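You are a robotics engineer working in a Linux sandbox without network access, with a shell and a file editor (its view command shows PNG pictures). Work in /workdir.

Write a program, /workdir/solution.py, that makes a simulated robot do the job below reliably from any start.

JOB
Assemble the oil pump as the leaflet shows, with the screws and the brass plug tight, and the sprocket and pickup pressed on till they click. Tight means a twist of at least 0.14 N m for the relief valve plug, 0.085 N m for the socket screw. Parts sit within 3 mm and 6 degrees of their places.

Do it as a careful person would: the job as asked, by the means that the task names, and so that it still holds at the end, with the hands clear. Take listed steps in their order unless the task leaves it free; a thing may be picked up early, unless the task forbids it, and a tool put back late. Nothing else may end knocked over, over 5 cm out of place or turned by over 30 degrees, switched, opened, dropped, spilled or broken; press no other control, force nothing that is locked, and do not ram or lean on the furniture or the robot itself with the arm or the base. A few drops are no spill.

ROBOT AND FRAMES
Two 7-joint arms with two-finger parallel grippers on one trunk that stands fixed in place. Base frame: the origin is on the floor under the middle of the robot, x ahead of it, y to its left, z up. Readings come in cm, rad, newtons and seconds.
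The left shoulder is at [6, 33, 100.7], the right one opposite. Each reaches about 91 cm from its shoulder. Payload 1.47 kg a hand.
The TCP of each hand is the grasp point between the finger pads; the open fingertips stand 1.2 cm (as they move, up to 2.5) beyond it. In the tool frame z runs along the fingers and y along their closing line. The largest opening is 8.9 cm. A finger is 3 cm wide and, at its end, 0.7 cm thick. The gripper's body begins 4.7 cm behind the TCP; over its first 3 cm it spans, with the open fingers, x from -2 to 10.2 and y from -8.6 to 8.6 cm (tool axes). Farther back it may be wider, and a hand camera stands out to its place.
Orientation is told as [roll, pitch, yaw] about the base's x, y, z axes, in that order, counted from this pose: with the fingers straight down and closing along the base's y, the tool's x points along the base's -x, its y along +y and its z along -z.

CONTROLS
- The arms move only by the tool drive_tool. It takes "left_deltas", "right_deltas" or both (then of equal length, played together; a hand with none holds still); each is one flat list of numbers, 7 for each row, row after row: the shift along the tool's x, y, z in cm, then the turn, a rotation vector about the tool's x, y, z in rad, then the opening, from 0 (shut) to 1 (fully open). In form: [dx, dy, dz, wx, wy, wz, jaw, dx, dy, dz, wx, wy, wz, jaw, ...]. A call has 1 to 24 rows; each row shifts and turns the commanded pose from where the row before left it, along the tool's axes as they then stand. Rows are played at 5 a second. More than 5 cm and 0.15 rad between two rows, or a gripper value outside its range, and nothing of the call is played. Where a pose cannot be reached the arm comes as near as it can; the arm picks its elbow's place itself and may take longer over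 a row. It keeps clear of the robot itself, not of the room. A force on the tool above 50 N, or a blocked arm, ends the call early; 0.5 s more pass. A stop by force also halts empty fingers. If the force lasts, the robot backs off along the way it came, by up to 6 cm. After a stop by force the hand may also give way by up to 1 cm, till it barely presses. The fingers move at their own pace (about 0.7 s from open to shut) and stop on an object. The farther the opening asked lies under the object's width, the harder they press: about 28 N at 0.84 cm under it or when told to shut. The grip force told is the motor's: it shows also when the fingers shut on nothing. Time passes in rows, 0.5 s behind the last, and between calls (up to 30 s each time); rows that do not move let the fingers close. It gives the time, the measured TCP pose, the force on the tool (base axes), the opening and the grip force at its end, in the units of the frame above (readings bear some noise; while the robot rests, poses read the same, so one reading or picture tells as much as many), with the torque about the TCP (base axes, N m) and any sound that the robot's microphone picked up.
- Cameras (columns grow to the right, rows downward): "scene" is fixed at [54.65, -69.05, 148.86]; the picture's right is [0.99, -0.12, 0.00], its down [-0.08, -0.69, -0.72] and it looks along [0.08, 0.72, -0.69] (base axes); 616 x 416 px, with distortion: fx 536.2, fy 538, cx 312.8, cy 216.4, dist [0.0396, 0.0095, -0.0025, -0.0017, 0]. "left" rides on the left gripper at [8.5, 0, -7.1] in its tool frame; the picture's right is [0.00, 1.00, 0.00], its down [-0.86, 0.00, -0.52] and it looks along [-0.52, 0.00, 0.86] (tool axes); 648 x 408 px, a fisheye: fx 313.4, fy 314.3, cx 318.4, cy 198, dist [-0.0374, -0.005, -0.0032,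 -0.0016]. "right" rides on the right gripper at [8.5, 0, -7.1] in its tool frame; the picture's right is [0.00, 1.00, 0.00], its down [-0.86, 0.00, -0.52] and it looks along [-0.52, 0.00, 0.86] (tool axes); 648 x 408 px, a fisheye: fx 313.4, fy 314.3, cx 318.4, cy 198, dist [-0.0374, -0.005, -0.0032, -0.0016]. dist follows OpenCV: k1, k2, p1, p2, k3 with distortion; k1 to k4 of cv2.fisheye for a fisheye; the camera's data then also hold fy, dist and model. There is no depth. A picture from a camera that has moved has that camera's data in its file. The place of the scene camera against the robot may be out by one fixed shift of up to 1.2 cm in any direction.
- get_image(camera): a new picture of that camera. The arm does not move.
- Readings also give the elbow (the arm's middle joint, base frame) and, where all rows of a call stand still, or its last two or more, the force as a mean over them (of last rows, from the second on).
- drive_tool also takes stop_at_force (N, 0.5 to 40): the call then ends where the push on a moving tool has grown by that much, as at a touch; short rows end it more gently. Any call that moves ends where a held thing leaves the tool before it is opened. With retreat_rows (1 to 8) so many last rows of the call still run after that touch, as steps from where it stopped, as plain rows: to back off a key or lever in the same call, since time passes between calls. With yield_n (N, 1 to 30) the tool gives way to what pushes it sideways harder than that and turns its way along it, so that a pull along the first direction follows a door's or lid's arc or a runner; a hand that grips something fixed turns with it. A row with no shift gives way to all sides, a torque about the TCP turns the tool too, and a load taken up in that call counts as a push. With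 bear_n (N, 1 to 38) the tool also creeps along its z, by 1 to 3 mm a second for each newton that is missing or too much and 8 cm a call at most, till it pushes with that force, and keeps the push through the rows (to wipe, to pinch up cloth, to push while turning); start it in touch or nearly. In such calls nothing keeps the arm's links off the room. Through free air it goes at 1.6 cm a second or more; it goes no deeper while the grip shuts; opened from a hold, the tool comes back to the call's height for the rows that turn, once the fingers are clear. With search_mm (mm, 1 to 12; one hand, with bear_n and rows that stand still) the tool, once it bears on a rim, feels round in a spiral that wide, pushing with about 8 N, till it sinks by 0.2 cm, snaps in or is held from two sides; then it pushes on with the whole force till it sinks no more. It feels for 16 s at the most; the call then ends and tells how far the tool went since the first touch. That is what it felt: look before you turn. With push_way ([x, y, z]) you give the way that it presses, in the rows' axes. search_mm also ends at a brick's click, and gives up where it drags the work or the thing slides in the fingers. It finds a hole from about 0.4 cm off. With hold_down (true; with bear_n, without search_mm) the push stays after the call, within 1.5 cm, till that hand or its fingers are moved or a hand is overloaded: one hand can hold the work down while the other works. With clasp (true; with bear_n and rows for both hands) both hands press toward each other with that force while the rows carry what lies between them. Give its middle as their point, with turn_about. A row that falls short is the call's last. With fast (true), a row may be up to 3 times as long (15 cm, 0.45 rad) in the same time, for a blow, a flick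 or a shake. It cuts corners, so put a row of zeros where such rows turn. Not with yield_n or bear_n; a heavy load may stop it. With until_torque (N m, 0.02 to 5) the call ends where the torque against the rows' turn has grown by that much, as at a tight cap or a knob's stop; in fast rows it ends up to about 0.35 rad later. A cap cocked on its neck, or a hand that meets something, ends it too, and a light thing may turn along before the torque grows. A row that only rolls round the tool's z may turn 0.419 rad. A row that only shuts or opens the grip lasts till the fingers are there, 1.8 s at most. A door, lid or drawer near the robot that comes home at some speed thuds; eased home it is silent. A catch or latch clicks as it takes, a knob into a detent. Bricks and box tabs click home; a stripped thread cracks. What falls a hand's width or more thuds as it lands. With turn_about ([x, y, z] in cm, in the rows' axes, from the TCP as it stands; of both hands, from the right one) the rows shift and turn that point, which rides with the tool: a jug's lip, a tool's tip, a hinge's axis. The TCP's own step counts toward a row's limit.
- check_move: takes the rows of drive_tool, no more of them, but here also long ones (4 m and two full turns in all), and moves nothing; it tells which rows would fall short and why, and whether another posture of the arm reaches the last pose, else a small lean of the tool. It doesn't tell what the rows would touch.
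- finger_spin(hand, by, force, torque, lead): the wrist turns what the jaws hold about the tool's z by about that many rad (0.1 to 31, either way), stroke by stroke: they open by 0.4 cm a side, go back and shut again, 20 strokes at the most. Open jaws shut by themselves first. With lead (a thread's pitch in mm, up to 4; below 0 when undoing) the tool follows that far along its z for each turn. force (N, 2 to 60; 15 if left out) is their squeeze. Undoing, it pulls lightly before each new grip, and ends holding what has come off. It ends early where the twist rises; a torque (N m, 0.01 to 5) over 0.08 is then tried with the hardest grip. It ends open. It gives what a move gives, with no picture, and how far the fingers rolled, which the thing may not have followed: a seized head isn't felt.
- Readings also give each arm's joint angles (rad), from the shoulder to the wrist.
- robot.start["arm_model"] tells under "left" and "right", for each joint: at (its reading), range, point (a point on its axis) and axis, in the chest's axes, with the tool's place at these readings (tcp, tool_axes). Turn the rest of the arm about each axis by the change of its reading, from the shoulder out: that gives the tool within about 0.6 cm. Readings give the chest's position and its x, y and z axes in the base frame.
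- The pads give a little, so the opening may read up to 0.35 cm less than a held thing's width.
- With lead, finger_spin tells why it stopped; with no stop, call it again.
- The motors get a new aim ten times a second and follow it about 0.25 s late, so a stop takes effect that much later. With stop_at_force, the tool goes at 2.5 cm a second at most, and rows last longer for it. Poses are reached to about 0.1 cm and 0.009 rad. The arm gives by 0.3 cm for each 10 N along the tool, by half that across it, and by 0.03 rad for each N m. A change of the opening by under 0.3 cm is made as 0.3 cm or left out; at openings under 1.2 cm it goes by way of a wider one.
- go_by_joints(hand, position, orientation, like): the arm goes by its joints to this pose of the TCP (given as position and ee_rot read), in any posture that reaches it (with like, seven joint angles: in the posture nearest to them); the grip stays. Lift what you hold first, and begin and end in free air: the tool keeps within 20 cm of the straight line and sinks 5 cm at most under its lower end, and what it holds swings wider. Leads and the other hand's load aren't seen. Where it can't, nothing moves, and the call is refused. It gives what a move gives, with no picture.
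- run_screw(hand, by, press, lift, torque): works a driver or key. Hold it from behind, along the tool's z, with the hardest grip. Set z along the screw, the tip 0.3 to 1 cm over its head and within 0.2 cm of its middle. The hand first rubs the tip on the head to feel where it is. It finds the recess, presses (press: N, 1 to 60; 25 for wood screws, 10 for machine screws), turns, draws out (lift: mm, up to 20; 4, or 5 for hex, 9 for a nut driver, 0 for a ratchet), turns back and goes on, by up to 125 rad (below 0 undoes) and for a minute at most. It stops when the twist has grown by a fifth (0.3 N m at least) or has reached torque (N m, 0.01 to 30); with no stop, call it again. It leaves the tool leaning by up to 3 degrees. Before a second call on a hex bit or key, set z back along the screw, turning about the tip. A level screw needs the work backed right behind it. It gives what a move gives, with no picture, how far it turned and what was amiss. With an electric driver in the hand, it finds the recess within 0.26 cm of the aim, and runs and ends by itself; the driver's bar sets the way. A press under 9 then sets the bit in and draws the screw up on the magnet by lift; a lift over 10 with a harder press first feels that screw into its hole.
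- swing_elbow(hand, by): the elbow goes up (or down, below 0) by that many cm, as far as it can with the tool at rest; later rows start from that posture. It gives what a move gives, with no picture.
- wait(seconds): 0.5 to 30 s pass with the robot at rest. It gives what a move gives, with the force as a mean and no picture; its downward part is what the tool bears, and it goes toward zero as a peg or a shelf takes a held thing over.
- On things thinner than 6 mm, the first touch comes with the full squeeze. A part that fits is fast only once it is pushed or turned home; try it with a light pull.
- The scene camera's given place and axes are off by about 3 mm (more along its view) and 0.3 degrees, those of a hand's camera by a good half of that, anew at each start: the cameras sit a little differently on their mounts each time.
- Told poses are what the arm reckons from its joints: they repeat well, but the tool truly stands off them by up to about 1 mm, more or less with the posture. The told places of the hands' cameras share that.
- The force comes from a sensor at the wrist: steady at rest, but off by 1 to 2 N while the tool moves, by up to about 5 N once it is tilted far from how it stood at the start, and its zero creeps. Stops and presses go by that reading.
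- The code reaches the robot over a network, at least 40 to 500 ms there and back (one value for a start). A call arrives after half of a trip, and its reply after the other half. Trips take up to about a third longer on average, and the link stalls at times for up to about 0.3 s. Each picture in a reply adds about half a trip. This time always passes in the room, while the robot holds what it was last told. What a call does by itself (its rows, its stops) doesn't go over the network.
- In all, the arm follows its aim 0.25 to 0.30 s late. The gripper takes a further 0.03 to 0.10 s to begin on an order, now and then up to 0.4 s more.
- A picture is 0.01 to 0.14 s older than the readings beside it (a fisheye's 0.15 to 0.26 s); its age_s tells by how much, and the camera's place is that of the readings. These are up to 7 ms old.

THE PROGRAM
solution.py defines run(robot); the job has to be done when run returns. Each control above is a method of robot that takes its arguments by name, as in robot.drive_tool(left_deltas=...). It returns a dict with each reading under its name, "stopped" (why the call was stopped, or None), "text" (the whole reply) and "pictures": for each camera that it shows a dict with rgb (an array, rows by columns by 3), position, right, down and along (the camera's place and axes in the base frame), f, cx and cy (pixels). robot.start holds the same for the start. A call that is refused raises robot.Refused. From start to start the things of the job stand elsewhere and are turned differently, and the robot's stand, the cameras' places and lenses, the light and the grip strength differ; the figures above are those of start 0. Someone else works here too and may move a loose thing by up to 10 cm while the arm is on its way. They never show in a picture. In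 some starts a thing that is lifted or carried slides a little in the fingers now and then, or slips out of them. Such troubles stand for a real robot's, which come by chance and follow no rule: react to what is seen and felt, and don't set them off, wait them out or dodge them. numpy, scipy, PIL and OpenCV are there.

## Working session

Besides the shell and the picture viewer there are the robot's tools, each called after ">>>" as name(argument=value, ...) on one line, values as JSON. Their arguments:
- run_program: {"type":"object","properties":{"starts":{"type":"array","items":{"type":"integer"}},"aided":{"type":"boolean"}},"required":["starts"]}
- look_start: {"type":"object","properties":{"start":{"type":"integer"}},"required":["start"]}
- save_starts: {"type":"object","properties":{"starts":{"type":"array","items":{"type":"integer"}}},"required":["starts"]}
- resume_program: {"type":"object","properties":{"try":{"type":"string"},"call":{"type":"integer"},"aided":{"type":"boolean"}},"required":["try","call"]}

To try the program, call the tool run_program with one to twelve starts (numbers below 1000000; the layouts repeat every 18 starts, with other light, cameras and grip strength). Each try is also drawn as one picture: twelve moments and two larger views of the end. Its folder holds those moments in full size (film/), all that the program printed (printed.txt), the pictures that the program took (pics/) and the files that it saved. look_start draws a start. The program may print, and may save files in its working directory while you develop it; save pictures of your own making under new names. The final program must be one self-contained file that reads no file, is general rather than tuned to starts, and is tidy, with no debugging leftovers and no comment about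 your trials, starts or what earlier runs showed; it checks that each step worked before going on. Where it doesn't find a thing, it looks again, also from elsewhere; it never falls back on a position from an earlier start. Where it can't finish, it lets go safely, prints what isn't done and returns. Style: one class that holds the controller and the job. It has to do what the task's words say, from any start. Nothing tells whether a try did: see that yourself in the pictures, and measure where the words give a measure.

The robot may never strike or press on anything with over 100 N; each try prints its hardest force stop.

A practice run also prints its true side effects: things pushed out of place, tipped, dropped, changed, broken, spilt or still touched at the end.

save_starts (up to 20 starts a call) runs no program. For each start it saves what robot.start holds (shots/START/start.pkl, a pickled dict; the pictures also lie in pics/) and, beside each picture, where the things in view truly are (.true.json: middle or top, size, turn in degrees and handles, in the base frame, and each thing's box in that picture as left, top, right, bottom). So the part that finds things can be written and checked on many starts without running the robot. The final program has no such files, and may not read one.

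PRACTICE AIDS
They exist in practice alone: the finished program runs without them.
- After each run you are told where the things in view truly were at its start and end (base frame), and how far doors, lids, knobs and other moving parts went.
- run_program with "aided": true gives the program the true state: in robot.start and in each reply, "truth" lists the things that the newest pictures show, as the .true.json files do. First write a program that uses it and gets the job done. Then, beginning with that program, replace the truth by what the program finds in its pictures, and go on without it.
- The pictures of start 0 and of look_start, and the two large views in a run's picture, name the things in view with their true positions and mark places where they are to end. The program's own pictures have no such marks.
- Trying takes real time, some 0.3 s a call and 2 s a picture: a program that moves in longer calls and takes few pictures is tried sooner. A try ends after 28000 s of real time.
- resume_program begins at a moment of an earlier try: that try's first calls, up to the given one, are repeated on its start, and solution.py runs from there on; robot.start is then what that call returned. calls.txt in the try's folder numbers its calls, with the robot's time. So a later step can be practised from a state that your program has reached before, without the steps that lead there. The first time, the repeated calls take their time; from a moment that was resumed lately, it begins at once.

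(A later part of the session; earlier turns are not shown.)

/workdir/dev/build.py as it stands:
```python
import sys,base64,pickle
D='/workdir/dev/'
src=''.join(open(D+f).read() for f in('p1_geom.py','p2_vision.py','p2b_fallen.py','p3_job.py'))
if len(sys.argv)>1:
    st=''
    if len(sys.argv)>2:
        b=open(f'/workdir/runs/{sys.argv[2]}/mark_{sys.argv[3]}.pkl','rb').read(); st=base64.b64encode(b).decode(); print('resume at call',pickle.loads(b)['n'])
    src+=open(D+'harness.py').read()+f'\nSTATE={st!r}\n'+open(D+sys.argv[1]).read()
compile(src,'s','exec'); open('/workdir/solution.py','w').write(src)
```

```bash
            self.leave(hand, IDLER_AXIS, DECK, 4.6)
        self.check_seat(hand, self.push_home(hand, IDLER_AXIS, DECK, 6, -1.0))

    def fit_drive_gear(self):
        if not self.has("drive gear"):
            self.take_racked("left", "drive gear", -PI / 2)
            self.shift("left", 1.0 * UP)
            self.inspect("left", gear_teeth((0, 0), 3.0), [0.15, 0.03, 0.03, 0.2, 0, 0],
                         [[0, 0, 0, turn, 0, 0] for turn in (0, TOOTH_PITCH / 3, -TOOTH_PITCH / 3)])
            self.insert("left", DRIVE_AXIS, DECK - 0.8, 2.1, TOOTH_PITCH / 2, lodged=1.7)
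            self.leave("left", DRIVE_AXIS, SHAFT_TOP, 2.2)
        self.check_seat("left", self.push_home("left", DRIVE_AXIS, SHAFT_TOP, 12))

    def fit_dowel(self, hole):
        across = -0.85 if hole[0] > 0 else 0.0
        if not self.has("dowel", hole):
            self.take_racked("left", "dowel", -PI / 2, across)
            self.insert("left", hole, DECK, 0.8, lodged=0.22)
            self.leave("left", hole, DOWEL_TOP, 1.4)
        self.check_seat("left", self.push_home("left", hole, DOWEL_TOP, 42, 1.3 * across))

    def fit_in_tower(self, name, depth, top):
        if not self.has(name):
            self.take_racked("left", name, -PI / 2)
            self.insert("left", TOWER_AXIS, TOWER_TOP, depth)
            self.leave("left", TOWER_AXIS, top, 1.9)
        if self.push_home("left", TOWER_AXIS, TOWER_TOP, 8) > 0.3:
            raise RuntimeError(f"the {name} is stuck in the tower's mouth")

    def fit_plug(self):
        def over_plug(z):
            pose = self.where["housing"]
            return aim(at(pose, TOWER_AXIS, PLUG_TOP + z), outward("right", pose), local=[0, 0, fingertip(2.4)])

        self.hold_housing()
        if self.has("plug"):
            self.opening["right"] = 4.0
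            self.approach("right", "housing", lambda: over_plug(2.5))
            self.descend("right", over_plug(-0.9))
        else:
            self.take_racked("right", "plug", -2 * PI / 3)
            self.insert("right", TOWER_AXIS, TOWER_TOP, 0.1, -PI / 2, lodged=-0.7)
            self.fitted.append(("plug", TOWER_AXIS, PLUG_TOP - 2.1))
            self.held["right"] = None
        for _ in range(3):
            self.call("finger_spin", hand="right", by=22, force=15, torque=0.06, lead=2.0)
            if self.state["stopped"]:
                break
        self.set_opening("right", 0)
        tight = self.width("right") > 2.0 and self.twist("right", np.zeros(3), PLUG_TWIST)
        self.let_go("right", 3.6)
        self.rest("right")
        self.let_go("left", FULL_OPEN, 7.0)
        excess = self.push_home("left", TOWER_AXIS, PLUG_TOP, 0)
        if not tight and abs(excess) > 0.4:
            self.check_seat("left", excess)
        if not tight or abs(excess) > 0.3:
            raise RuntimeError("the plug is not tight on its seat")

    def lower_cover(self, hand):
        def target(back, z):
            pose = self.where["housing"]
            return poise(hand, held, at(pose, (-back, 0), z), pose[3])

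        held = self.held[hand]
        for _ in range(3):
            self.approach(hand, "housing", lambda: target(9.0, SHAFT_TOP + 0.9), fitting=True)
            self.inspect(hand, OUTLINES["cover"], [0.3, 0.1, 0.2, 0.1, 0.02, 0.05])
            self.follow(hand, [target(0, SHAFT_TOP + 0.9), target(0, SHAFT_TOP + 0.3)], 2.0, stop_at_force=15)
            bore = held.foot + held.axes @ np.append(DRIVE_AXIS, 0)
            self.settle(hand, at(self.where["housing"], DRIVE_AXIS, SHAFT_TOP + 0.3), bore)
            for _ in range(4):
                self.shift(hand, (DECK - self.height(hand, bore)) * UP, 0.15, stop_at_force=4)
                if self.height(hand, bore) > DECK + 0.15:
                    self.press(hand, bore, 10, self.where["housing"][2] + DECK + 0.1)
            if self.height(hand, bore) < DECK + 0.6:
                self.leave(hand, (0, 0), DECK + 2.7, 3.2)
                return self.shift(hand, 2.0 * UP)
            self.shift(hand, (SHAFT_TOP + 0.9 - self.height(hand, bore)) * UP, 0.3)
        raise RuntimeError("the cover does not go over the shaft and the dowels")

    def fit_cover(self):
        hand = "left"
        if not self.has("cover"):
            hand = self.fetch("cover")
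            self.lower_cover(hand)
        if abs(self.push_home(hand, (1.7, 1.0), DECK + LID, 20)) > 0.3:
            raise RuntimeError("the cover does not lie flat on the housing")

    def set_screw(self, hole):
        if not self.has("screw", hole):
            self.take_racked("right", "screw", PI, -0.8 * np.sign(hole[1]))
            self.insert("right", hole, DECK + LID, 0.85, -PI / 2)
            self.leave("right", hole, SCREW_TOP, 1.5)
        self.check_seat("right", self.push_home("right", hole, SCREW_TOP, 0, -0.8 * np.sign(hole[0])))

    def gauge_key(self):
        """Measures the key's tip in the hand: its length by touch, the rest by eye."""
        self.gauge("right")
        self.inspect("right", KEY_TIP, [0.2, 0.15, 0, 0, 0, 0], [[x, y, 0, 0, 0, 0] for x in (0, 0.3, -0.3, 0.6, -0.6)
                                                              for y in (0, 0.2, -0.2)], attitude(0))
        if abs(self.held["right"].foot[2] - GRIPS["key"][1] - fingertip(GRIPS["key"][2])) > 0.7:
            raise RuntimeError("the key has slid too far in the fingers")

    def run_down(self, hole):
        """Drives a screw home with the key, stroke by stroke, and tightens it; tells whether it got there."""
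        hand, tip, stroke = "right", self.held["right"].foot, 5 * PI / 3
        head, misses, aside, depths = SCREW_TOP, 0, 0, []

        def target(z):
            place = at(self.where["housing"], hole + 0.09 * np.sqrt(aside) * heading(2.4 * aside), z)
            return aim(place, outward(hand, place) + 2.4, local=tip)

        def turn(angles):
            """Turns the key under a light push; tells whether it turned freely, and whether it is in the recess."""
            free = self.roll(hand, angles, tip, bear_n=4, until_torque=0.06)
            centred = np.linalg.norm((self.point(hand, tip) - at(self.where["housing"], hole))[:2]) < 0.4
            return free, centred and self.height(hand, tip) < head - 0.2

        self.approach(hand, "housing", lambda: target(head + 0.6), fitting=True)
        self.roll(hand, [(-stroke / 2 - self.wrist(hand)) / 4] * 4, tip)
        while misses < 5 and not (len(depths) > 5 and depths[-6] - depths[-1] < 0.15):
            self.settle(hand, target(head + 0.15).goal, tip)
            free, engaged = turn([0] * 4 + [0.15] * 8 + [0])
            if free and engaged:
                free, engaged = turn([(stroke - 1.2) / 10] * 10)
            depth = self.height(hand, tip)
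            if engaged and not free and depth < DECK + LID + 0.45 and self.twist(hand, tip, SCREW_TWIST):
                self.shift(hand, 1.5 * UP, 0.3)
                return True
            if engaged:
                head, misses = depth + 0.35, 0
                depths.append(depth)
            else:
                misses, aside = misses + 1, (aside + 1) % 7
            self.shift(hand, (head + 0.5 - depth) * UP, 0.3)
            sixths = min(5, round((self.wrist(hand) + stroke / 2) / (PI / 3)))
            self.roll(hand, [-PI / 9] * 3 * sixths + [0], tip)
        self.shift(hand, 1.0 * UP)
        return False

    def tighten_screws(self):
        self.take_racked("right", "key", -PI / 2)
        for hole in SCREW_HOLES:
            for _ in range(3):
                if hole not in self.tight:
                    self.gauge_key()
                    if self.run_down(hole):
                        self.tight.add(hole)
            if hole not in self.tight:
                raise RuntimeError("a screw does not get tight")

    def return_key(self):
        if self.held["right"]:
            self.gauge_key()
            self.put_back("right")
            self.stock["key"].append(self.home("key"))

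    def snap_home(self, hand, name, hole, top):
        """Presses a part on till it has clicked."""
        for _ in range(2):
            if self.snaps or self.push_home(hand, hole, top, 46) > 0.5:
                break
        if not self.snaps:
            self.check_seat(hand, self.push_home(hand, hole, top, 0) - 0.2)
            raise RuntimeError(f"the {name} has not clicked home")

    def fit_sprocket(self):
        hand = "right"
        if not self.has("sprocket"):
            hand, self.snaps = self.fetch("sprocket"), 0
            self.insert(hand, DRIVE_AXIS, SHAFT_TOP, 1.05, -PI / 2)
            self.leave(hand, DRIVE_AXIS, SPROCKET_TOP, 3.2)
        self.snap_home(hand, "sprocket", DRIVE_AXIS, SPROCKET_TOP)

    def fit_pickup(self):
        if not self.has("pickup"):
            self.take_racked("right", "pickup", PI)
            self.snaps = 0
            self.insert("right", PICKUP_AXIS, DECK + 1.6, 1.15, -PI / 2)
            self.leave("right", PICKUP_AXIS, PICKUP_TOP, 4.3)
        self.snap_home("right", "pickup", PICKUP_AXIS, PICKUP_TOP)

''')
    i=f.s.index('    def steps(self)')
    f.s=f.s[:i]+'''    def steps(self):
        return [("ready the arms", self.wake), ("find the parts", self.survey), ("set up the housing", self.set_up),
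                ("fit the spindle", self.fit_spindle), ("fit the idler gear", self.fit_idler),
                ("fit the drive gear", self.fit_drive_gear),
                *[(f"fit dowel {k + 1}", partial(self.fit_dowel, hole)) for k, hole in enumerate(DOWEL_HOLES)],
                ("fit the plunger", partial(self.fit_in_tower, "plunger", 0.95, TOWER_TOP - 3.0)),
                ("fit the spring", partial(self.fit_in_tower, "spring", 1.1, TOWER_TOP - 0.8)),
                ("screw in the plug", self.fit_plug), ("fit the cover", self.fit_cover),
                *[(f"set screw {k + 1}", partial(self.set_screw, hole)) for k, hole in enumerate(SCREW_HOLES)],
                ("tighten the screws", self.tighten_screws), ("put the key back", self.return_key),
                ("press on the sprocket", self.fit_sprocket), ("press in the pickup", self.fit_pickup),
                ("take the hands clear", self.free_hands)]

    def attempt(self, title, step):
        """Does a step, and after a mishap puts things in order and does it again; tells whether it is done."""
        for tries in range(6):
            try:
                if tries:
                    self.regroup()
                step()
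                return True
            except (RuntimeError, self.robot.Refused) as mishap:
                print(f"{title}: {mishap}")
        return False

    def work(self):
        steps = self.steps()
        while steps and self.attempt(*steps[0]):
            steps.pop(0)
        if not steps:
            return print("The pump is assembled.")
        try:
            self.free_hands()
        except (RuntimeError, self.robot.Refused) as mishap:
            print(f"letting go: {mishap}")
        print("Not done: " + "; ".join(title for title, _ in steps))


def run(robot):
    PumpAssembly(robot).work()
'''
with F('p1_geom.py') as f:
    f.R('from types import SimpleNamespace','from functools import partial\nfrom itertools import product\nfrom types import SimpleNamespace')
    f.R('DOWEL_TOP, SHAFT_TOP, PLUG_TOP, SPROCKET_TOP, PICKUP_TOP = 4.8, 7.4, 6.75, 7.8, 10.0','DOWEL_TOP, SHAFT_TOP, PLUG_TOP, SCREW_TOP, SPROCKET_TOP, PICKUP_TOP = 4.8, 7.4, 6.75, 5.4, 7.8, 10.0')
    f.R('REST_JOINTS =','PITCHES = np.radians([0, 18, -18, 30, -30, 45, 60, 72])\nREST_JOINTS =')
with F('p3_job.py') as f:
    f.R('''                plan.pitch = pitch + wrap(np.arctan2(*plan.held.axes[[0, 2], 2]) - PI) - pitch
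''','')
with F('harness.py') as f:
    f.between('    def grip(self','    def press','''    def grip(self, hand, name, *a):
        try: super().grip(hand, name, *a)
        finally: print('   grip', hand, name, self.width(hand), self.force(hand), self.held[hand] and self.held[hand].foot)
        if SNAP: self.snap(hand, 'grip ' + name)
    def inspect(self, hand, *a):
        h = self.held[hand]; f, a0 = h.foot, h.axes; super().inspect(hand, *a)
        print('   inspect', h.foot, h.foot - f, Rotation.from_matrix(h.axes @ a0.T).as_rotvec())
    def gauge(self, hand):
        a = self.held[hand].foot; super().gauge(hand); print('   gauge', self.held[hand].foot - a)
    def truth_of(self, name, near):
        ts = [t for t in self.state.get('truth') or [] if t['name'].lower() == self.TN.get(name, name)]
        t = min(ts, key=lambda t: np.linalg.norm(t['centre'] - near), default=None)
        return t and (t['centre'], t['tilt'])
    def look_round(self, name, place, distance, span):
        self.tag = 'round%d %s' % (distance, name); t0 = time.time(); p = super().look_round(name, place, distance, span); self.tag = ''
        print('   round[%d]' % self.n, name, place, '%.2f' % p.merit, *((p.middle, 'tilt %.0f' % np.degrees(np.arccos(p.axes[2, 2])), 'TRUE', self.truth_of(name, p.middle)) if p.merit else ()))
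        return p
    def plan_pick(self, hand, part):
        t0 = time.time(); p = super().plan_pick(hand, part)
        print('   plan_pick', hand, *(('aside %.1f' % (p.yaw - outward(hand, p.goal)), 'pitch %.0f' % np.degrees(-p.lean @ heading(p.yaw)), p.local, 'open %.1f' % p.opening, p.proper) if p else (None,)), '%.0fs' % (time.time() - t0))
        return p
    def lay_down(self, hand, opening):
        super().lay_down(hand, opening); y, l = self.stance(hand); print('   laid', self.last_place, 'pitch %.0f' % np.degrees(-l @ heading(y)))
    def insert(self, hand, hole, mouth, depth, turn=0.0, lodged=None, thing='housing'):
        n = self.n; super().insert(hand, hole, mouth, depth, turn, lodged, thing)
        print('   inserted', thing, '%.2f of %.2f' % (mouth - self.height(hand, self.held[hand].foot, thing), depth), 'calls', self.n - n, (self.point(hand, self.held[hand].foot) - at(self.where[thing], hole))[:2])
''')
    f.between('    def press','    def leave','''    def press(self, hand, local, limit, floor, wiggle=0.0):
        a = self.height(hand, local); super().press(hand, local, limit, floor, wiggle); print('   press', limit, wiggle, '%.2f -> %.2f' % (a, self.height(hand, local)), self.force(hand))
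''')
    f.between('    def leave','    def push_home','')
    f.between('    def gauge_key','    def calibrate','')
    f.R('class Dev(','SNAP = True\nclass Dev(')
    f.R('max(s[4] for s in SHAPES[h.name])','tallness(h.name)')
    f.R("if h and t['name'] == self.TN.get(h.name, h.name)]","if h and t['name'].lower() == self.TN.get(h.name, h.name)]")
    f.R("""            self.stock = {k: v[len(v) - len(self.stock[k]):] for k, v in new.items()}
""","""            self.stock = {k: v[len(v) - len(self.stock[k]):] for k, v in new.items()}
            self.fitted = [(a, tuple(b), c) for a, b, c in self.fitted]
""")
    f.R("        self.tag = tag; v = self.look(hand); self.tag = ''; return v","        old, self.tag = self.tag, tag; v = self.look(hand); self.tag = old; return v")
    f.R("if k not in ('robot', 'state')}","if k not in ('robot', 'state', 'drop')}")
open('/workdir/dev/full.py','w').write('''def run(robot, J=Dev, last=99):
    j=J(robot); j.restore(); import sys,io
    out=sys.stdout; sys.stdout=open('log.txt','w',buffering=1); end='ALL DONE'; mis=[]
    for k,(name,step) in enumerate(j.steps()):
        if k<j.done or k>=last: continue
        print('##',name)
        for tries in range(6):
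            try:
                if tries: j.regroup()
                step(); break
            except Exception as e:
                mis.append('%s: %s (%d)'%(name,e,j.n)); print('!!',mis[-1],[(t.name,t.lineno) for t in traceback.extract_tb(e.__traceback__)])
                if not isinstance(e,(RuntimeError,robot.Refused)): tries=9; break
        else: tries=9
        if tries==9: end='FAIL'; break
        j.done=k+1; j.mark(str(k+1))
    print(end); sys.stdout=out; print(end,mis)
''')
E
python3 /tmp/e.py && python3 build.py full.py && python3 -m pyflakes ../solution.py 2>/dev/null | head; grep -n "RACK_TOP\|RACK_FLOOR\|BLOCK_\|self.poise" p*.py; grep -ih "key" ../runs/026_start104/pics/*true.json 2>/dev/null | head -2; python3 - <<'E'
exec(open('/workdir/dev/dv.py').read())
print({t['name'] for v in lv('026_start104','key') if v.truth for t in v.truth}, {t['name'] for v in lv('027_start117','fell key') for t in v.truth})
E
```

```text
Traceback (most recent call last):
  File "<stdin>", line 2, in <module>
AttributeError: 'types.SimpleNamespace' object has no attribute 'truth'
```

```bash
cd /workdir/dev && ls && wc -l p1_geom.py p2_vision.py p2b_fallen.py p3_job.py harness.py full.py build.py && cat p1_geom.py
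```

```text
base.py
build.py
cam.py
dv.py
e1.py
e10.npy
e10.py
e11.py
e12.py
e2.py
e3.py
e4.py
e5.py
e6.py
e7.py
e8.py
e9.py
ed.py
f1.py
f2.py
f3.py
f4.py
fit.py
full.py
harness.py
l0.png
l6.png
m0.jpg
m1.jpg
mont.py
old
p1_geom.py
p2_vision.py
p2b_fallen.py
p3_job.py
t.py
t1.py
t2.py
t3.py
tab.py
v.png
x1.npy
  188 p1_geom.py
  146 p2_vision.py
  112 p2b_fallen.py
 1186 p3_job.py
  101 harness.py
   17 full.py
    9 build.py
 1759 total
"""Assembles the gear oil pump of the leaflet with two arms and their hand cameras.

Lengths are in cm, angles in rad, forces in N. Each thing has a frame on its vertical axis;
a pose is (x, y, z, yaw) of that frame.
"""
from functools import partial
from itertools import product
from types import SimpleNamespace

import cv2
import numpy as np
from scipy.optimize import least_squares
from scipy.spatial.transform import Rotation

PI = np.pi
UP = np.array([0.0, 0.0, 1.0])

# The robot.
SIDE = {"left": 1, "right": -1}
FULL_OPEN = 8.89
MAX_STRETCH = 63.3
WRIST_RANGE = 2.95
PITCHES = np.radians([0, 18, -18, 30, -30, 45, 60, 72])
REST_JOINTS = [0.28, -0.28, -0.13, 2.23, -0.04, 1.19, 0.16]
BENCH_GUESS, BENCH_EDGE = 74.0, 48.0

# The pump, in the housing's frame: x points at the relief valve tower, z counts from the bench.
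FLOOR, DECK, TOWER_TOP, LID = 1.2, 3.4, 5.3, 0.8
DOWEL_TOP, SHAFT_TOP, PLUG_TOP, SCREW_TOP, SPROCKET_TOP, PICKUP_TOP = 4.8, 7.4, 6.75, 5.4, 7.8, 10.0
IDLER_AXIS, DRIVE_AXIS, TOWER_AXIS = (1.62, 0.0), (-1.62, 0.0), (6.6, 0.0)
PICKUP_AXIS = (1.42, -2.1)
DOWEL_HOLES = [(4.4, 0.0), (-4.4, 0.0)]
SCREW_HOLES = [(4.3, 2.5), (-4.3, -2.5), (-4.3, 2.5), (4.3, -2.5)]
TOOTH_PITCH = 2 * PI / 10
PLUG_TWIST, SCREW_TWIST = 0.22, 0.15

# The racks and the key's block, each in its own frame.
HOLE_FLOOR = {"pin rack": 0.7, "screw rack": 0.7, "key block": 0.5}
PIN_RACK = {"spindle": [(-2.5, -4.0)], "dowel": [(-2.5, 0.5), (-2.5, 4.5)], "drive gear": [(2.5, -4.0)],
            "spring": [(2.5, 0.5)], "plunger": [(2.5, 4.5)]}
SCREW_RACK = {"screw": [(-2.6, 5.4), (-2.6, 1.8), (-2.6, -1.8), (-2.6, -5.4)], "plug": [(2.4, 4.8)],
              "pickup": [(2.4, -0.4)]}
RACKS = {"pin rack": PIN_RACK, "screw rack": SCREW_RACK, "key block": {"key": [(0.0, 0.0)]}}
RACK_OF = {part: rack for rack, layout in RACKS.items() for part in layout}
LOOSE, WHEELS = ("idler gear", "cover", "sprocket"), ("idler gear", "sprocket")
REVERSIBLE = ("spindle", "dowel", "plunger", "spring", "idler gear")

# The shape of each thing, as upright boxes with round corners: (middle, half sides, rounding, bottom, top).
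SHAPES = {
    "housing": [((0, 0), (4.7, 2.9), 0.5, 0, DECK), (TOWER_AXIS, (0, 0), 1.3, 0, TOWER_TOP)],
    "cover": [((0, 0), (4.7, 2.9), 0.5, 0, LID), (DRIVE_AXIS, (0, 0), 1.2, 0, 2.7), (PICKUP_AXIS, (0, 0), 1.0, 0, 1.6)],
    "pin rack": [((0, 0), (4.8, 6.8), 0, 0, 1.5)],
    "screw rack": [((0, 0), (4.8, 7.3), 0, 0, 1.5)],
    "key block": [((0, 0), (2.5, 2.5), 0, 0, 4.0)],
    "key": [((0, 0), (0, 0), 0.23, 0, 8.8), ((0, 0), (0, 2.8), 0.8, 8.8, 10.4)],
    **{name: [((0, 0), (0, 0), *step) for step in steps] for name, steps in {
        "spindle": [(0.6, 0, 3.0)], "dowel": [(0.4, 0, 2.4)], "plunger": [(0.6, 0, 1.8)], "spring": [(0.6, 0, 2.2)],
        "idler gear": [(1.92, 0, 2.2)], "drive gear": [(0.6, 0, 7.0), (1.92, 0.8, 3.0)],
        "sprocket": [(1.85, 0, 0.4), (1.15, 0, 1.6)], "screw": [(0.25, 0, 1.7), (0.5, 1.7, 2.2)],
        "plug": [(0.6, 0, 0.7), (1.39, 0.7, 2.1)], "pickup": [(0.6, 0, 5.6), (1.7, 5.6, 6.4)]}.items()}}

# How each part is gripped: the axis in its frame, the fingertips' height there, and the width between the pads.
GRIPS = {"spindle": ((0, 0), 2.3, 1.2), "dowel": ((0, 0), 1.5, 0.8), "plunger": ((0, 0), 1.1, 1.2),
         "spring": ((0, 0), 1.3, 1.2), "drive gear": ((0, 0), 5.0, 1.2), "plug": ((0, 0), 1.0, 2.4),
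         "screw": ((0, 0), 1.65, 0.95), "pickup": ((0, 0), 5.65, 3.4), "key": ((0, 0), 8.1, 1.6),
         "idler gear": ((0, 0), 1.3, 3.7), "sprocket": ((0, 0), 0.6, 2.3), "cover": (DRIVE_AXIS, 1.1, 2.4)}


def tallness(name):
    return max(top for *_, top in SHAPES[name])


def unit(v):
    return v / np.linalg.norm(v, axis=-1, keepdims=True)


def wrap(angle, period=2 * PI):
    return (angle + period / 2) % period - period / 2


def heading(angle):
    return np.stack([np.cos(angle), np.sin(angle)], -1)


def spin(yaw):
    c, s = np.cos(yaw), np.sin(yaw)
    return np.array([[c, -s, 0], [s, c, 0], [0, 0, 1]])


def at(pose, xy, z=0.0):
    """The place of a point that is given in a thing's frame."""
    return pose[:3] + spin(pose[3]) @ np.array([xy[0], xy[1], z])


def attitude(yaw, lean=(0, 0)):
    """The axes of a tool that points down, turned by yaw and then leant towards the vector lean."""
    return Rotation.from_rotvec([lean[1], -lean[0], 0]).as_matrix() @ spin(yaw) @ np.diag([-1.0, 1.0, -1.0])


def fingertip(width):
    """How far the fingertips stand beyond the TCP at this opening."""
    return np.sqrt(5.5 ** 2 - (width / 2 - 0.9) ** 2) - 3.0


# An outline is an array of edge points. Each row holds the place, the edge's direction, its
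# outward normal, and the sign of the change in brightness along that normal (0: any change).

def outline(xy, normals, z, sign):
    n = len(xy)
    normals = np.c_[normals, np.zeros(n)]
    return np.c_[xy, np.full(n, z), np.cross(UP, normals), normals, np.full(n, sign)]


def ring(centre, radius, z, count, sign=0, start=0.0, sweep=2 * PI):
    out = heading(start + (np.arange(count) + 0.5) / count * sweep)
    return outline(np.add(centre, radius * out), out, z, sign)


def polygon(corners, z, gap, margin, sign=0, centre=(0, 0)):
    """The sides of a counterclockwise polygon without their ends."""
    sides = []
    for a, b in zip(corners, np.roll(corners, -1, 0)):
        length, way = np.linalg.norm(b - a), unit(b - a)
        steps = np.linspace(margin, length - margin, max(2, round(length / gap)))
        sides.append(outline(centre + a + steps[:, None] * way, np.tile([way[1], -way[0]], (len(steps), 1)), z, sign))
    return np.vstack(sides)


def box(half_x, half_y, z, gap=0.6, sign=0):
    return polygon(np.array([[1, 1], [-1, 1], [-1, -1], [1, -1]]) * [half_x, half_y], z, gap, 0.6, sign)


def hexagon(centre, z):
    return polygon(1.386 * heading(np.arange(6) * PI / 3), z, 0.25, 0.2, centre=centre)


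def teeth(centre, z, count, flank):
    """Both flanks of each tooth; flank lists (radius, half thickness) from the root outwards."""
    flank = np.array(flank)
    middle, way = (flank[1:] + flank[:-1]) / 2, unit(flank[1:] - flank[:-1])
    edges = []
    for k in range(count):
        turn = spin(2 * PI * k / count)[:2, :2]
        for mirror in ([1, 1], [1, -1]):
            edges.append(outline(centre + middle * mirror @ turn.T, way[:, ::-1] * [-1, 1] * mirror @ turn.T, z, 0))
    return np.vstack(edges)


def gear_teeth(centre, z):
    return teeth(centre, z, 10, [(1.3, 0.22), (1.48, 0.245), (1.66, 0.22), (1.84, 0.13)])


def holes(centres, radius, z, count):
    return np.vstack([ring(centre, radius, z, count, 1) for centre in centres])


def plate(z):
    return np.vstack([box(5.21, 3.41, z), holes(SCREW_HOLES, 0.295, z, 10), holes(DOWEL_HOLES, 0.39, z, 12)])


def cover(z):
    return np.vstack([plate(z + LID), holes([DRIVE_AXIS], 0.6, z + 2.63, 14), holes([PICKUP_AXIS], 0.6, z + 1.53, 14)])


OUTLINES = {
    "housing": np.vstack([plate(DECK), ring(IDLER_AXIS, 1.947, DECK, 12, 1, -PI / 2, PI),
                          ring(DRIVE_AXIS, 1.947, DECK, 12, 1, PI / 2, PI), holes([TOWER_AXIS], 0.62, TOWER_TOP, 14),
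                          ring(TOWER_AXIS, 1.29, TOWER_TOP, 16)]),
    "cover": cover(0.0),
    "idler gear": np.vstack([gear_teeth((0, 0), 2.2), ring((0, 0), 0.6, 2.2, 24, 1)]),
    "sprocket": np.vstack([teeth((0, 0), 0.42, 14, [(1.58, 0.19), (1.78, 0.07)]), ring((0, 0), 0.61, 1.5, 20, 1),
                           ring((0, 0), 1.11, 1.53, 14)]),
    **{name: np.vstack([box(*SHAPES[name][0][1], z, 0.35) for z in (0, tallness(name))]) for name in RACKS},
}

KEY_TIP = np.vstack([[[0, side * 0.215, z, 0, 0, 1, 0, side, 0, 0] for side in (1, -1) for z in np.linspace(0, 0.9, 7)],
                     ring((0, 0), 0.215, 0, 7, 0, PI - 0.7, 1.4)])

# What stands in the racks at the start tells them from each other and shows which way they face.
CONTENTS = {
    "pin rack": np.vstack([ring(PIN_RACK["drive gear"][0], 1.75, 3.7, 20), holes(PIN_RACK["spring"], 0.58, 2.6, 16),
                           holes(PIN_RACK["plunger"], 0.58, 2.3, 16), ring(PIN_RACK["spindle"][0], 0.58, 3.6, 10)]
                          + [ring(centre, 0.4, 3.0, 8) for centre in PIN_RACK["dowel"]]),
    "screw rack": np.vstack([holes(SCREW_RACK["screw"], 0.5, 2.8, 12), hexagon(SCREW_RACK["plug"][0], 2.8),
                             ring(SCREW_RACK["pickup"][0], 1.66, 7.05, 24)]),
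    "key block": box(0.8, 3.55, 10.3, 0.3),
}
SYMMETRY = {"idler gear": TOOTH_PITCH, "sprocket": 2 * PI / 14, "key block": PI}
```

```bash
cd /workdir/dev && cat p2_vision.py
```

```text
# Seeing. A view is a fisheye picture with its camera's place and the pose of the hand that carries it.

def project(view, points):
    x, y, z = np.moveaxis((points - view.origin) @ view.axes, -1, 0)
    r = np.hypot(x, y) + 1e-9
    t = np.arctan2(r, z)
    scale = t * np.polyval([*view.dist[::-1], 1.0], t * t) / r
    return np.stack([x * scale, y * scale], -1) * view.focal + view.centre


def remounted(view, error):
    """The view with its camera shifted and turned in its own axes."""
    return SimpleNamespace(**{**vars(view), "origin": view.origin + view.axes @ error[:3],
                              "axes": view.axes @ Rotation.from_rotvec(error[3:]).as_matrix()})


def in_sight(view, points):
    """Which points are in the picture and not behind the hand's own fingers."""
    uv = project(view, points)
    height, width = view.image.shape[:2]
    clear = ((uv > 4) & (uv < [width - 5, height - 30])).all(-1) & (np.linalg.norm(uv - view.centre, axis=-1) < 305)
    eye = (view.origin - view.tcp) @ view.tool
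    rays = (points - view.origin) @ view.tool + 1e-9
    gap, tip = view.width / 2, fingertip(view.width)
    for low, high in (([-1.55, gap, tip - 4.2], [1.55, gap + 0.75, tip]),
                      ([-1.3, gap + 0.5, -4.7], [1.3, gap + 1.6, tip - 1.3]),
                      ([-1.9, gap + 0.4, -4.7], [1.9, gap + 4.2, tip - 3.6])):
        for mirror in ([1, 1, 1], [1, -1, 1]):
            a, b = (np.multiply(low, mirror) - eye) / rays, (np.multiply(high, mirror) - eye) / rays
            enter, leave = np.minimum(a, b).max(-1), np.maximum(a, b).min(-1)
            clear &= ~((enter < leave) & (enter < 0.99))
    return clear


def sample(view, uv):
    uv = uv.astype(np.float32)
    return cv2.remap(view.image, uv[..., 0], uv[..., 1], cv2.INTER_LINEAR, borderMode=cv2.BORDER_REPLICATE)


def frame(pose, parent=(np.zeros(3), np.eye(3))):
    """The origin and axes of a pose that is given in a parent frame; a fifth and sixth number tilt it about x and y."""
    turn = spin(pose[3])
    if len(pose) > 4:
        turn = Rotation.from_rotvec([pose[4], pose[5], 0]).as_matrix() @ turn
    return parent[0] + parent[1] @ pose[:3], parent[1] @ turn


def placed(edges, pose, *parent):
    shift, turn = frame(pose, *parent)
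    return np.c_[edges[:, :3] @ turn.T + shift, edges[:, 3:6] @ turn.T, edges[:, 6:9] @ turn.T, edges[:, 9]]


def trace(view, edges, reach):
    """Looks across each edge point for the real edge: its pixel, the way across, and its contrast."""
    uv = project(view, edges[:, :3])
    along = unit(project(view, edges[:, :3] + 0.01 * edges[:, 3:6]) - uv)
    across = along[:, ::-1] * [1, -1]
    across *= np.where(((project(view, edges[:, :3] + 0.01 * edges[:, 6:9]) - uv) * across).sum(1) < 0, -1, 1)[:, None]
    steps = np.arange(-reach - 1, reach + 1.01, 0.5)
    line = uv[:, None] + steps[:, None] * across[:, None]
    colours = sum(sample(view, line + k * along[:, None]) for k in (-0.7, 0, 0.7)) / 3
    change, steps = colours[:, 2:] - colours[:, :-2], steps[1:-1]
    contrast = np.where(edges[:, 9:] == 0, np.linalg.norm(change, axis=2) / 3 ** 0.5, change.mean(2) * edges[:, 9:])
    before, here, after = contrast[:, :-2], contrast[:, 1:-1], contrast[:, 2:]
    peaks = np.where((here >= before) & (here > after), np.maximum(here, 0), 0)
    rows = np.arange(len(edges))
    best = rows, (np.sqrt(peaks) * np.exp(-0.5 * (steps[1:-1] / reach) ** 2)).argmax(1)
    bend = np.minimum(before[best] - 2 * here[best] + after[best], -1e-6)
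    offset = steps[1:-1][best[1]] + np.clip(0.25 * (before[best] - after[best]) / bend, -0.25, 0.25)
    return uv + offset[:, None] * across, across, peaks[best]


def align(scenes, start, slack, reaches=(4, 2.5, 1.5)):
    """Fits numbers so that the outlines of scenes(numbers), a list of (view, outline), lie on the
    pictures' edges. Each number stays within about its slack of start, or is fixed if that is 0.
    Gives the numbers and the share of the edge points in sight that met an edge."""
    start, slack = np.asarray(start, float), np.asarray(slack, float)
    free, steps = slack > 0, np.zeros(np.count_nonzero(slack))

    def numbers(steps):
        values = start.copy()
        values[free] += steps * slack[free]
        return values

    def misses(steps):
        return np.concatenate([((project(view, edges[keep, :3]) - uv) * across).sum(1)
                               for (view, edges), (keep, uv, across) in zip(scenes(numbers(steps)), found)]
                              + [0.3 * steps])

    for reach in reaches:
        found, expected = [], 0
        for view, edges in scenes(numbers(steps)):
            uv, across, contrast = trace(view, edges, reach)
            visible = in_sight(view, edges[:, :3])
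            keep = visible & (contrast > 3.0)
            found.append((keep, uv[keep], across[keep]))
            expected += max(visible.sum(), 0.4 * len(edges))
        steps = least_squares(misses, steps, loss="cauchy", f_scale=reach / 4, xtol=1e-4, ftol=1e-4, max_nfev=25).x
    return numbers(steps), np.count_nonzero(abs(misses(steps)[:-len(steps)]) < 0.6) / expected


def fit(view, edges, pose, slack, *parent):
    return align(lambda p: [(view, placed(edges, p, *parent))], pose, slack)


def edge_field(view, corner, cells, z, cell):
    """The picture's edges on a level plane, as complex numbers of twice their angle."""
    gx, gy = np.meshgrid(np.arange(cells[0]), np.arange(cells[1]), indexing="ij")
    points = np.stack([corner[0] + gx * cell, corner[1] + gy * cell, np.full(gx.shape, z)], -1)
    image = cv2.GaussianBlur(sample(view, project(view, points)), (0, 0), 0.6)
    dx, dy = np.gradient(image, axis=(0, 1))
    slope = dx + 1j * dy
    field = (slope ** 2).mean(2) / ((abs(slope) ** 2).mean(2) + 4.0 ** 2)
    return (field * in_sight(view, points)).astype(np.complex64)


def search(view, edges, z, centre, span, yaws, cell=0.15, count=4):
    """The best poses of an outline that stands on the height z within span of centre, with their scores."""
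    pad = int(np.hypot(edges[:, 0], edges[:, 1]).max() / cell) + 2
    nx, ny = (2 * np.broadcast_to(span, 2) / cell + 1).astype(int)
    corner = np.subtract(centre[:2], span)
    fields = {h: edge_field(view, corner - pad * cell, (nx + 2 * pad, ny + 2 * pad), z + h, cell)
              for h in set(edges[:, 2])}
    best, best_yaw = np.full((nx, ny), -1, np.float32), np.zeros((nx, ny))
    for yaw in yaws:
        turned = placed(edges, np.array([0, 0, 0, yaw]))
        total = np.zeros((nx, ny), np.complex64)
        for (i, j), h, way in zip(np.rint(turned[:, :2] / cell).astype(int) + pad, edges[:, 2],
                                  ((turned[:, 6] - 1j * turned[:, 7]) ** 2).astype(np.complex64)):
            total += fields[h][i:i + nx, j:j + ny] * way
        score = total.real / len(edges)
        best_yaw[score > best] = yaw
        best = np.maximum(best, score)
    poses, apart = [], int(1.0 / cell)
    for _ in range(count):
        i, j = np.unravel_index(best.argmax(), best.shape)
        poses.append((np.array([corner[0] + i * cell, corner[1] + j * cell, z, best_yaw[i, j]]), float(best[i, j])))
        best[max(i - apart, 0):i + apart, max(j - apart, 0):j + apart] = -1
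    return poses


def all_yaws(name, edges):
    period = SYMMETRY.get(name, 2 * PI)
    return np.linspace(0, period, int(period * np.hypot(edges[:, 0], edges[:, 1]).mean() / 0.2) + 2, endpoint=False)
```

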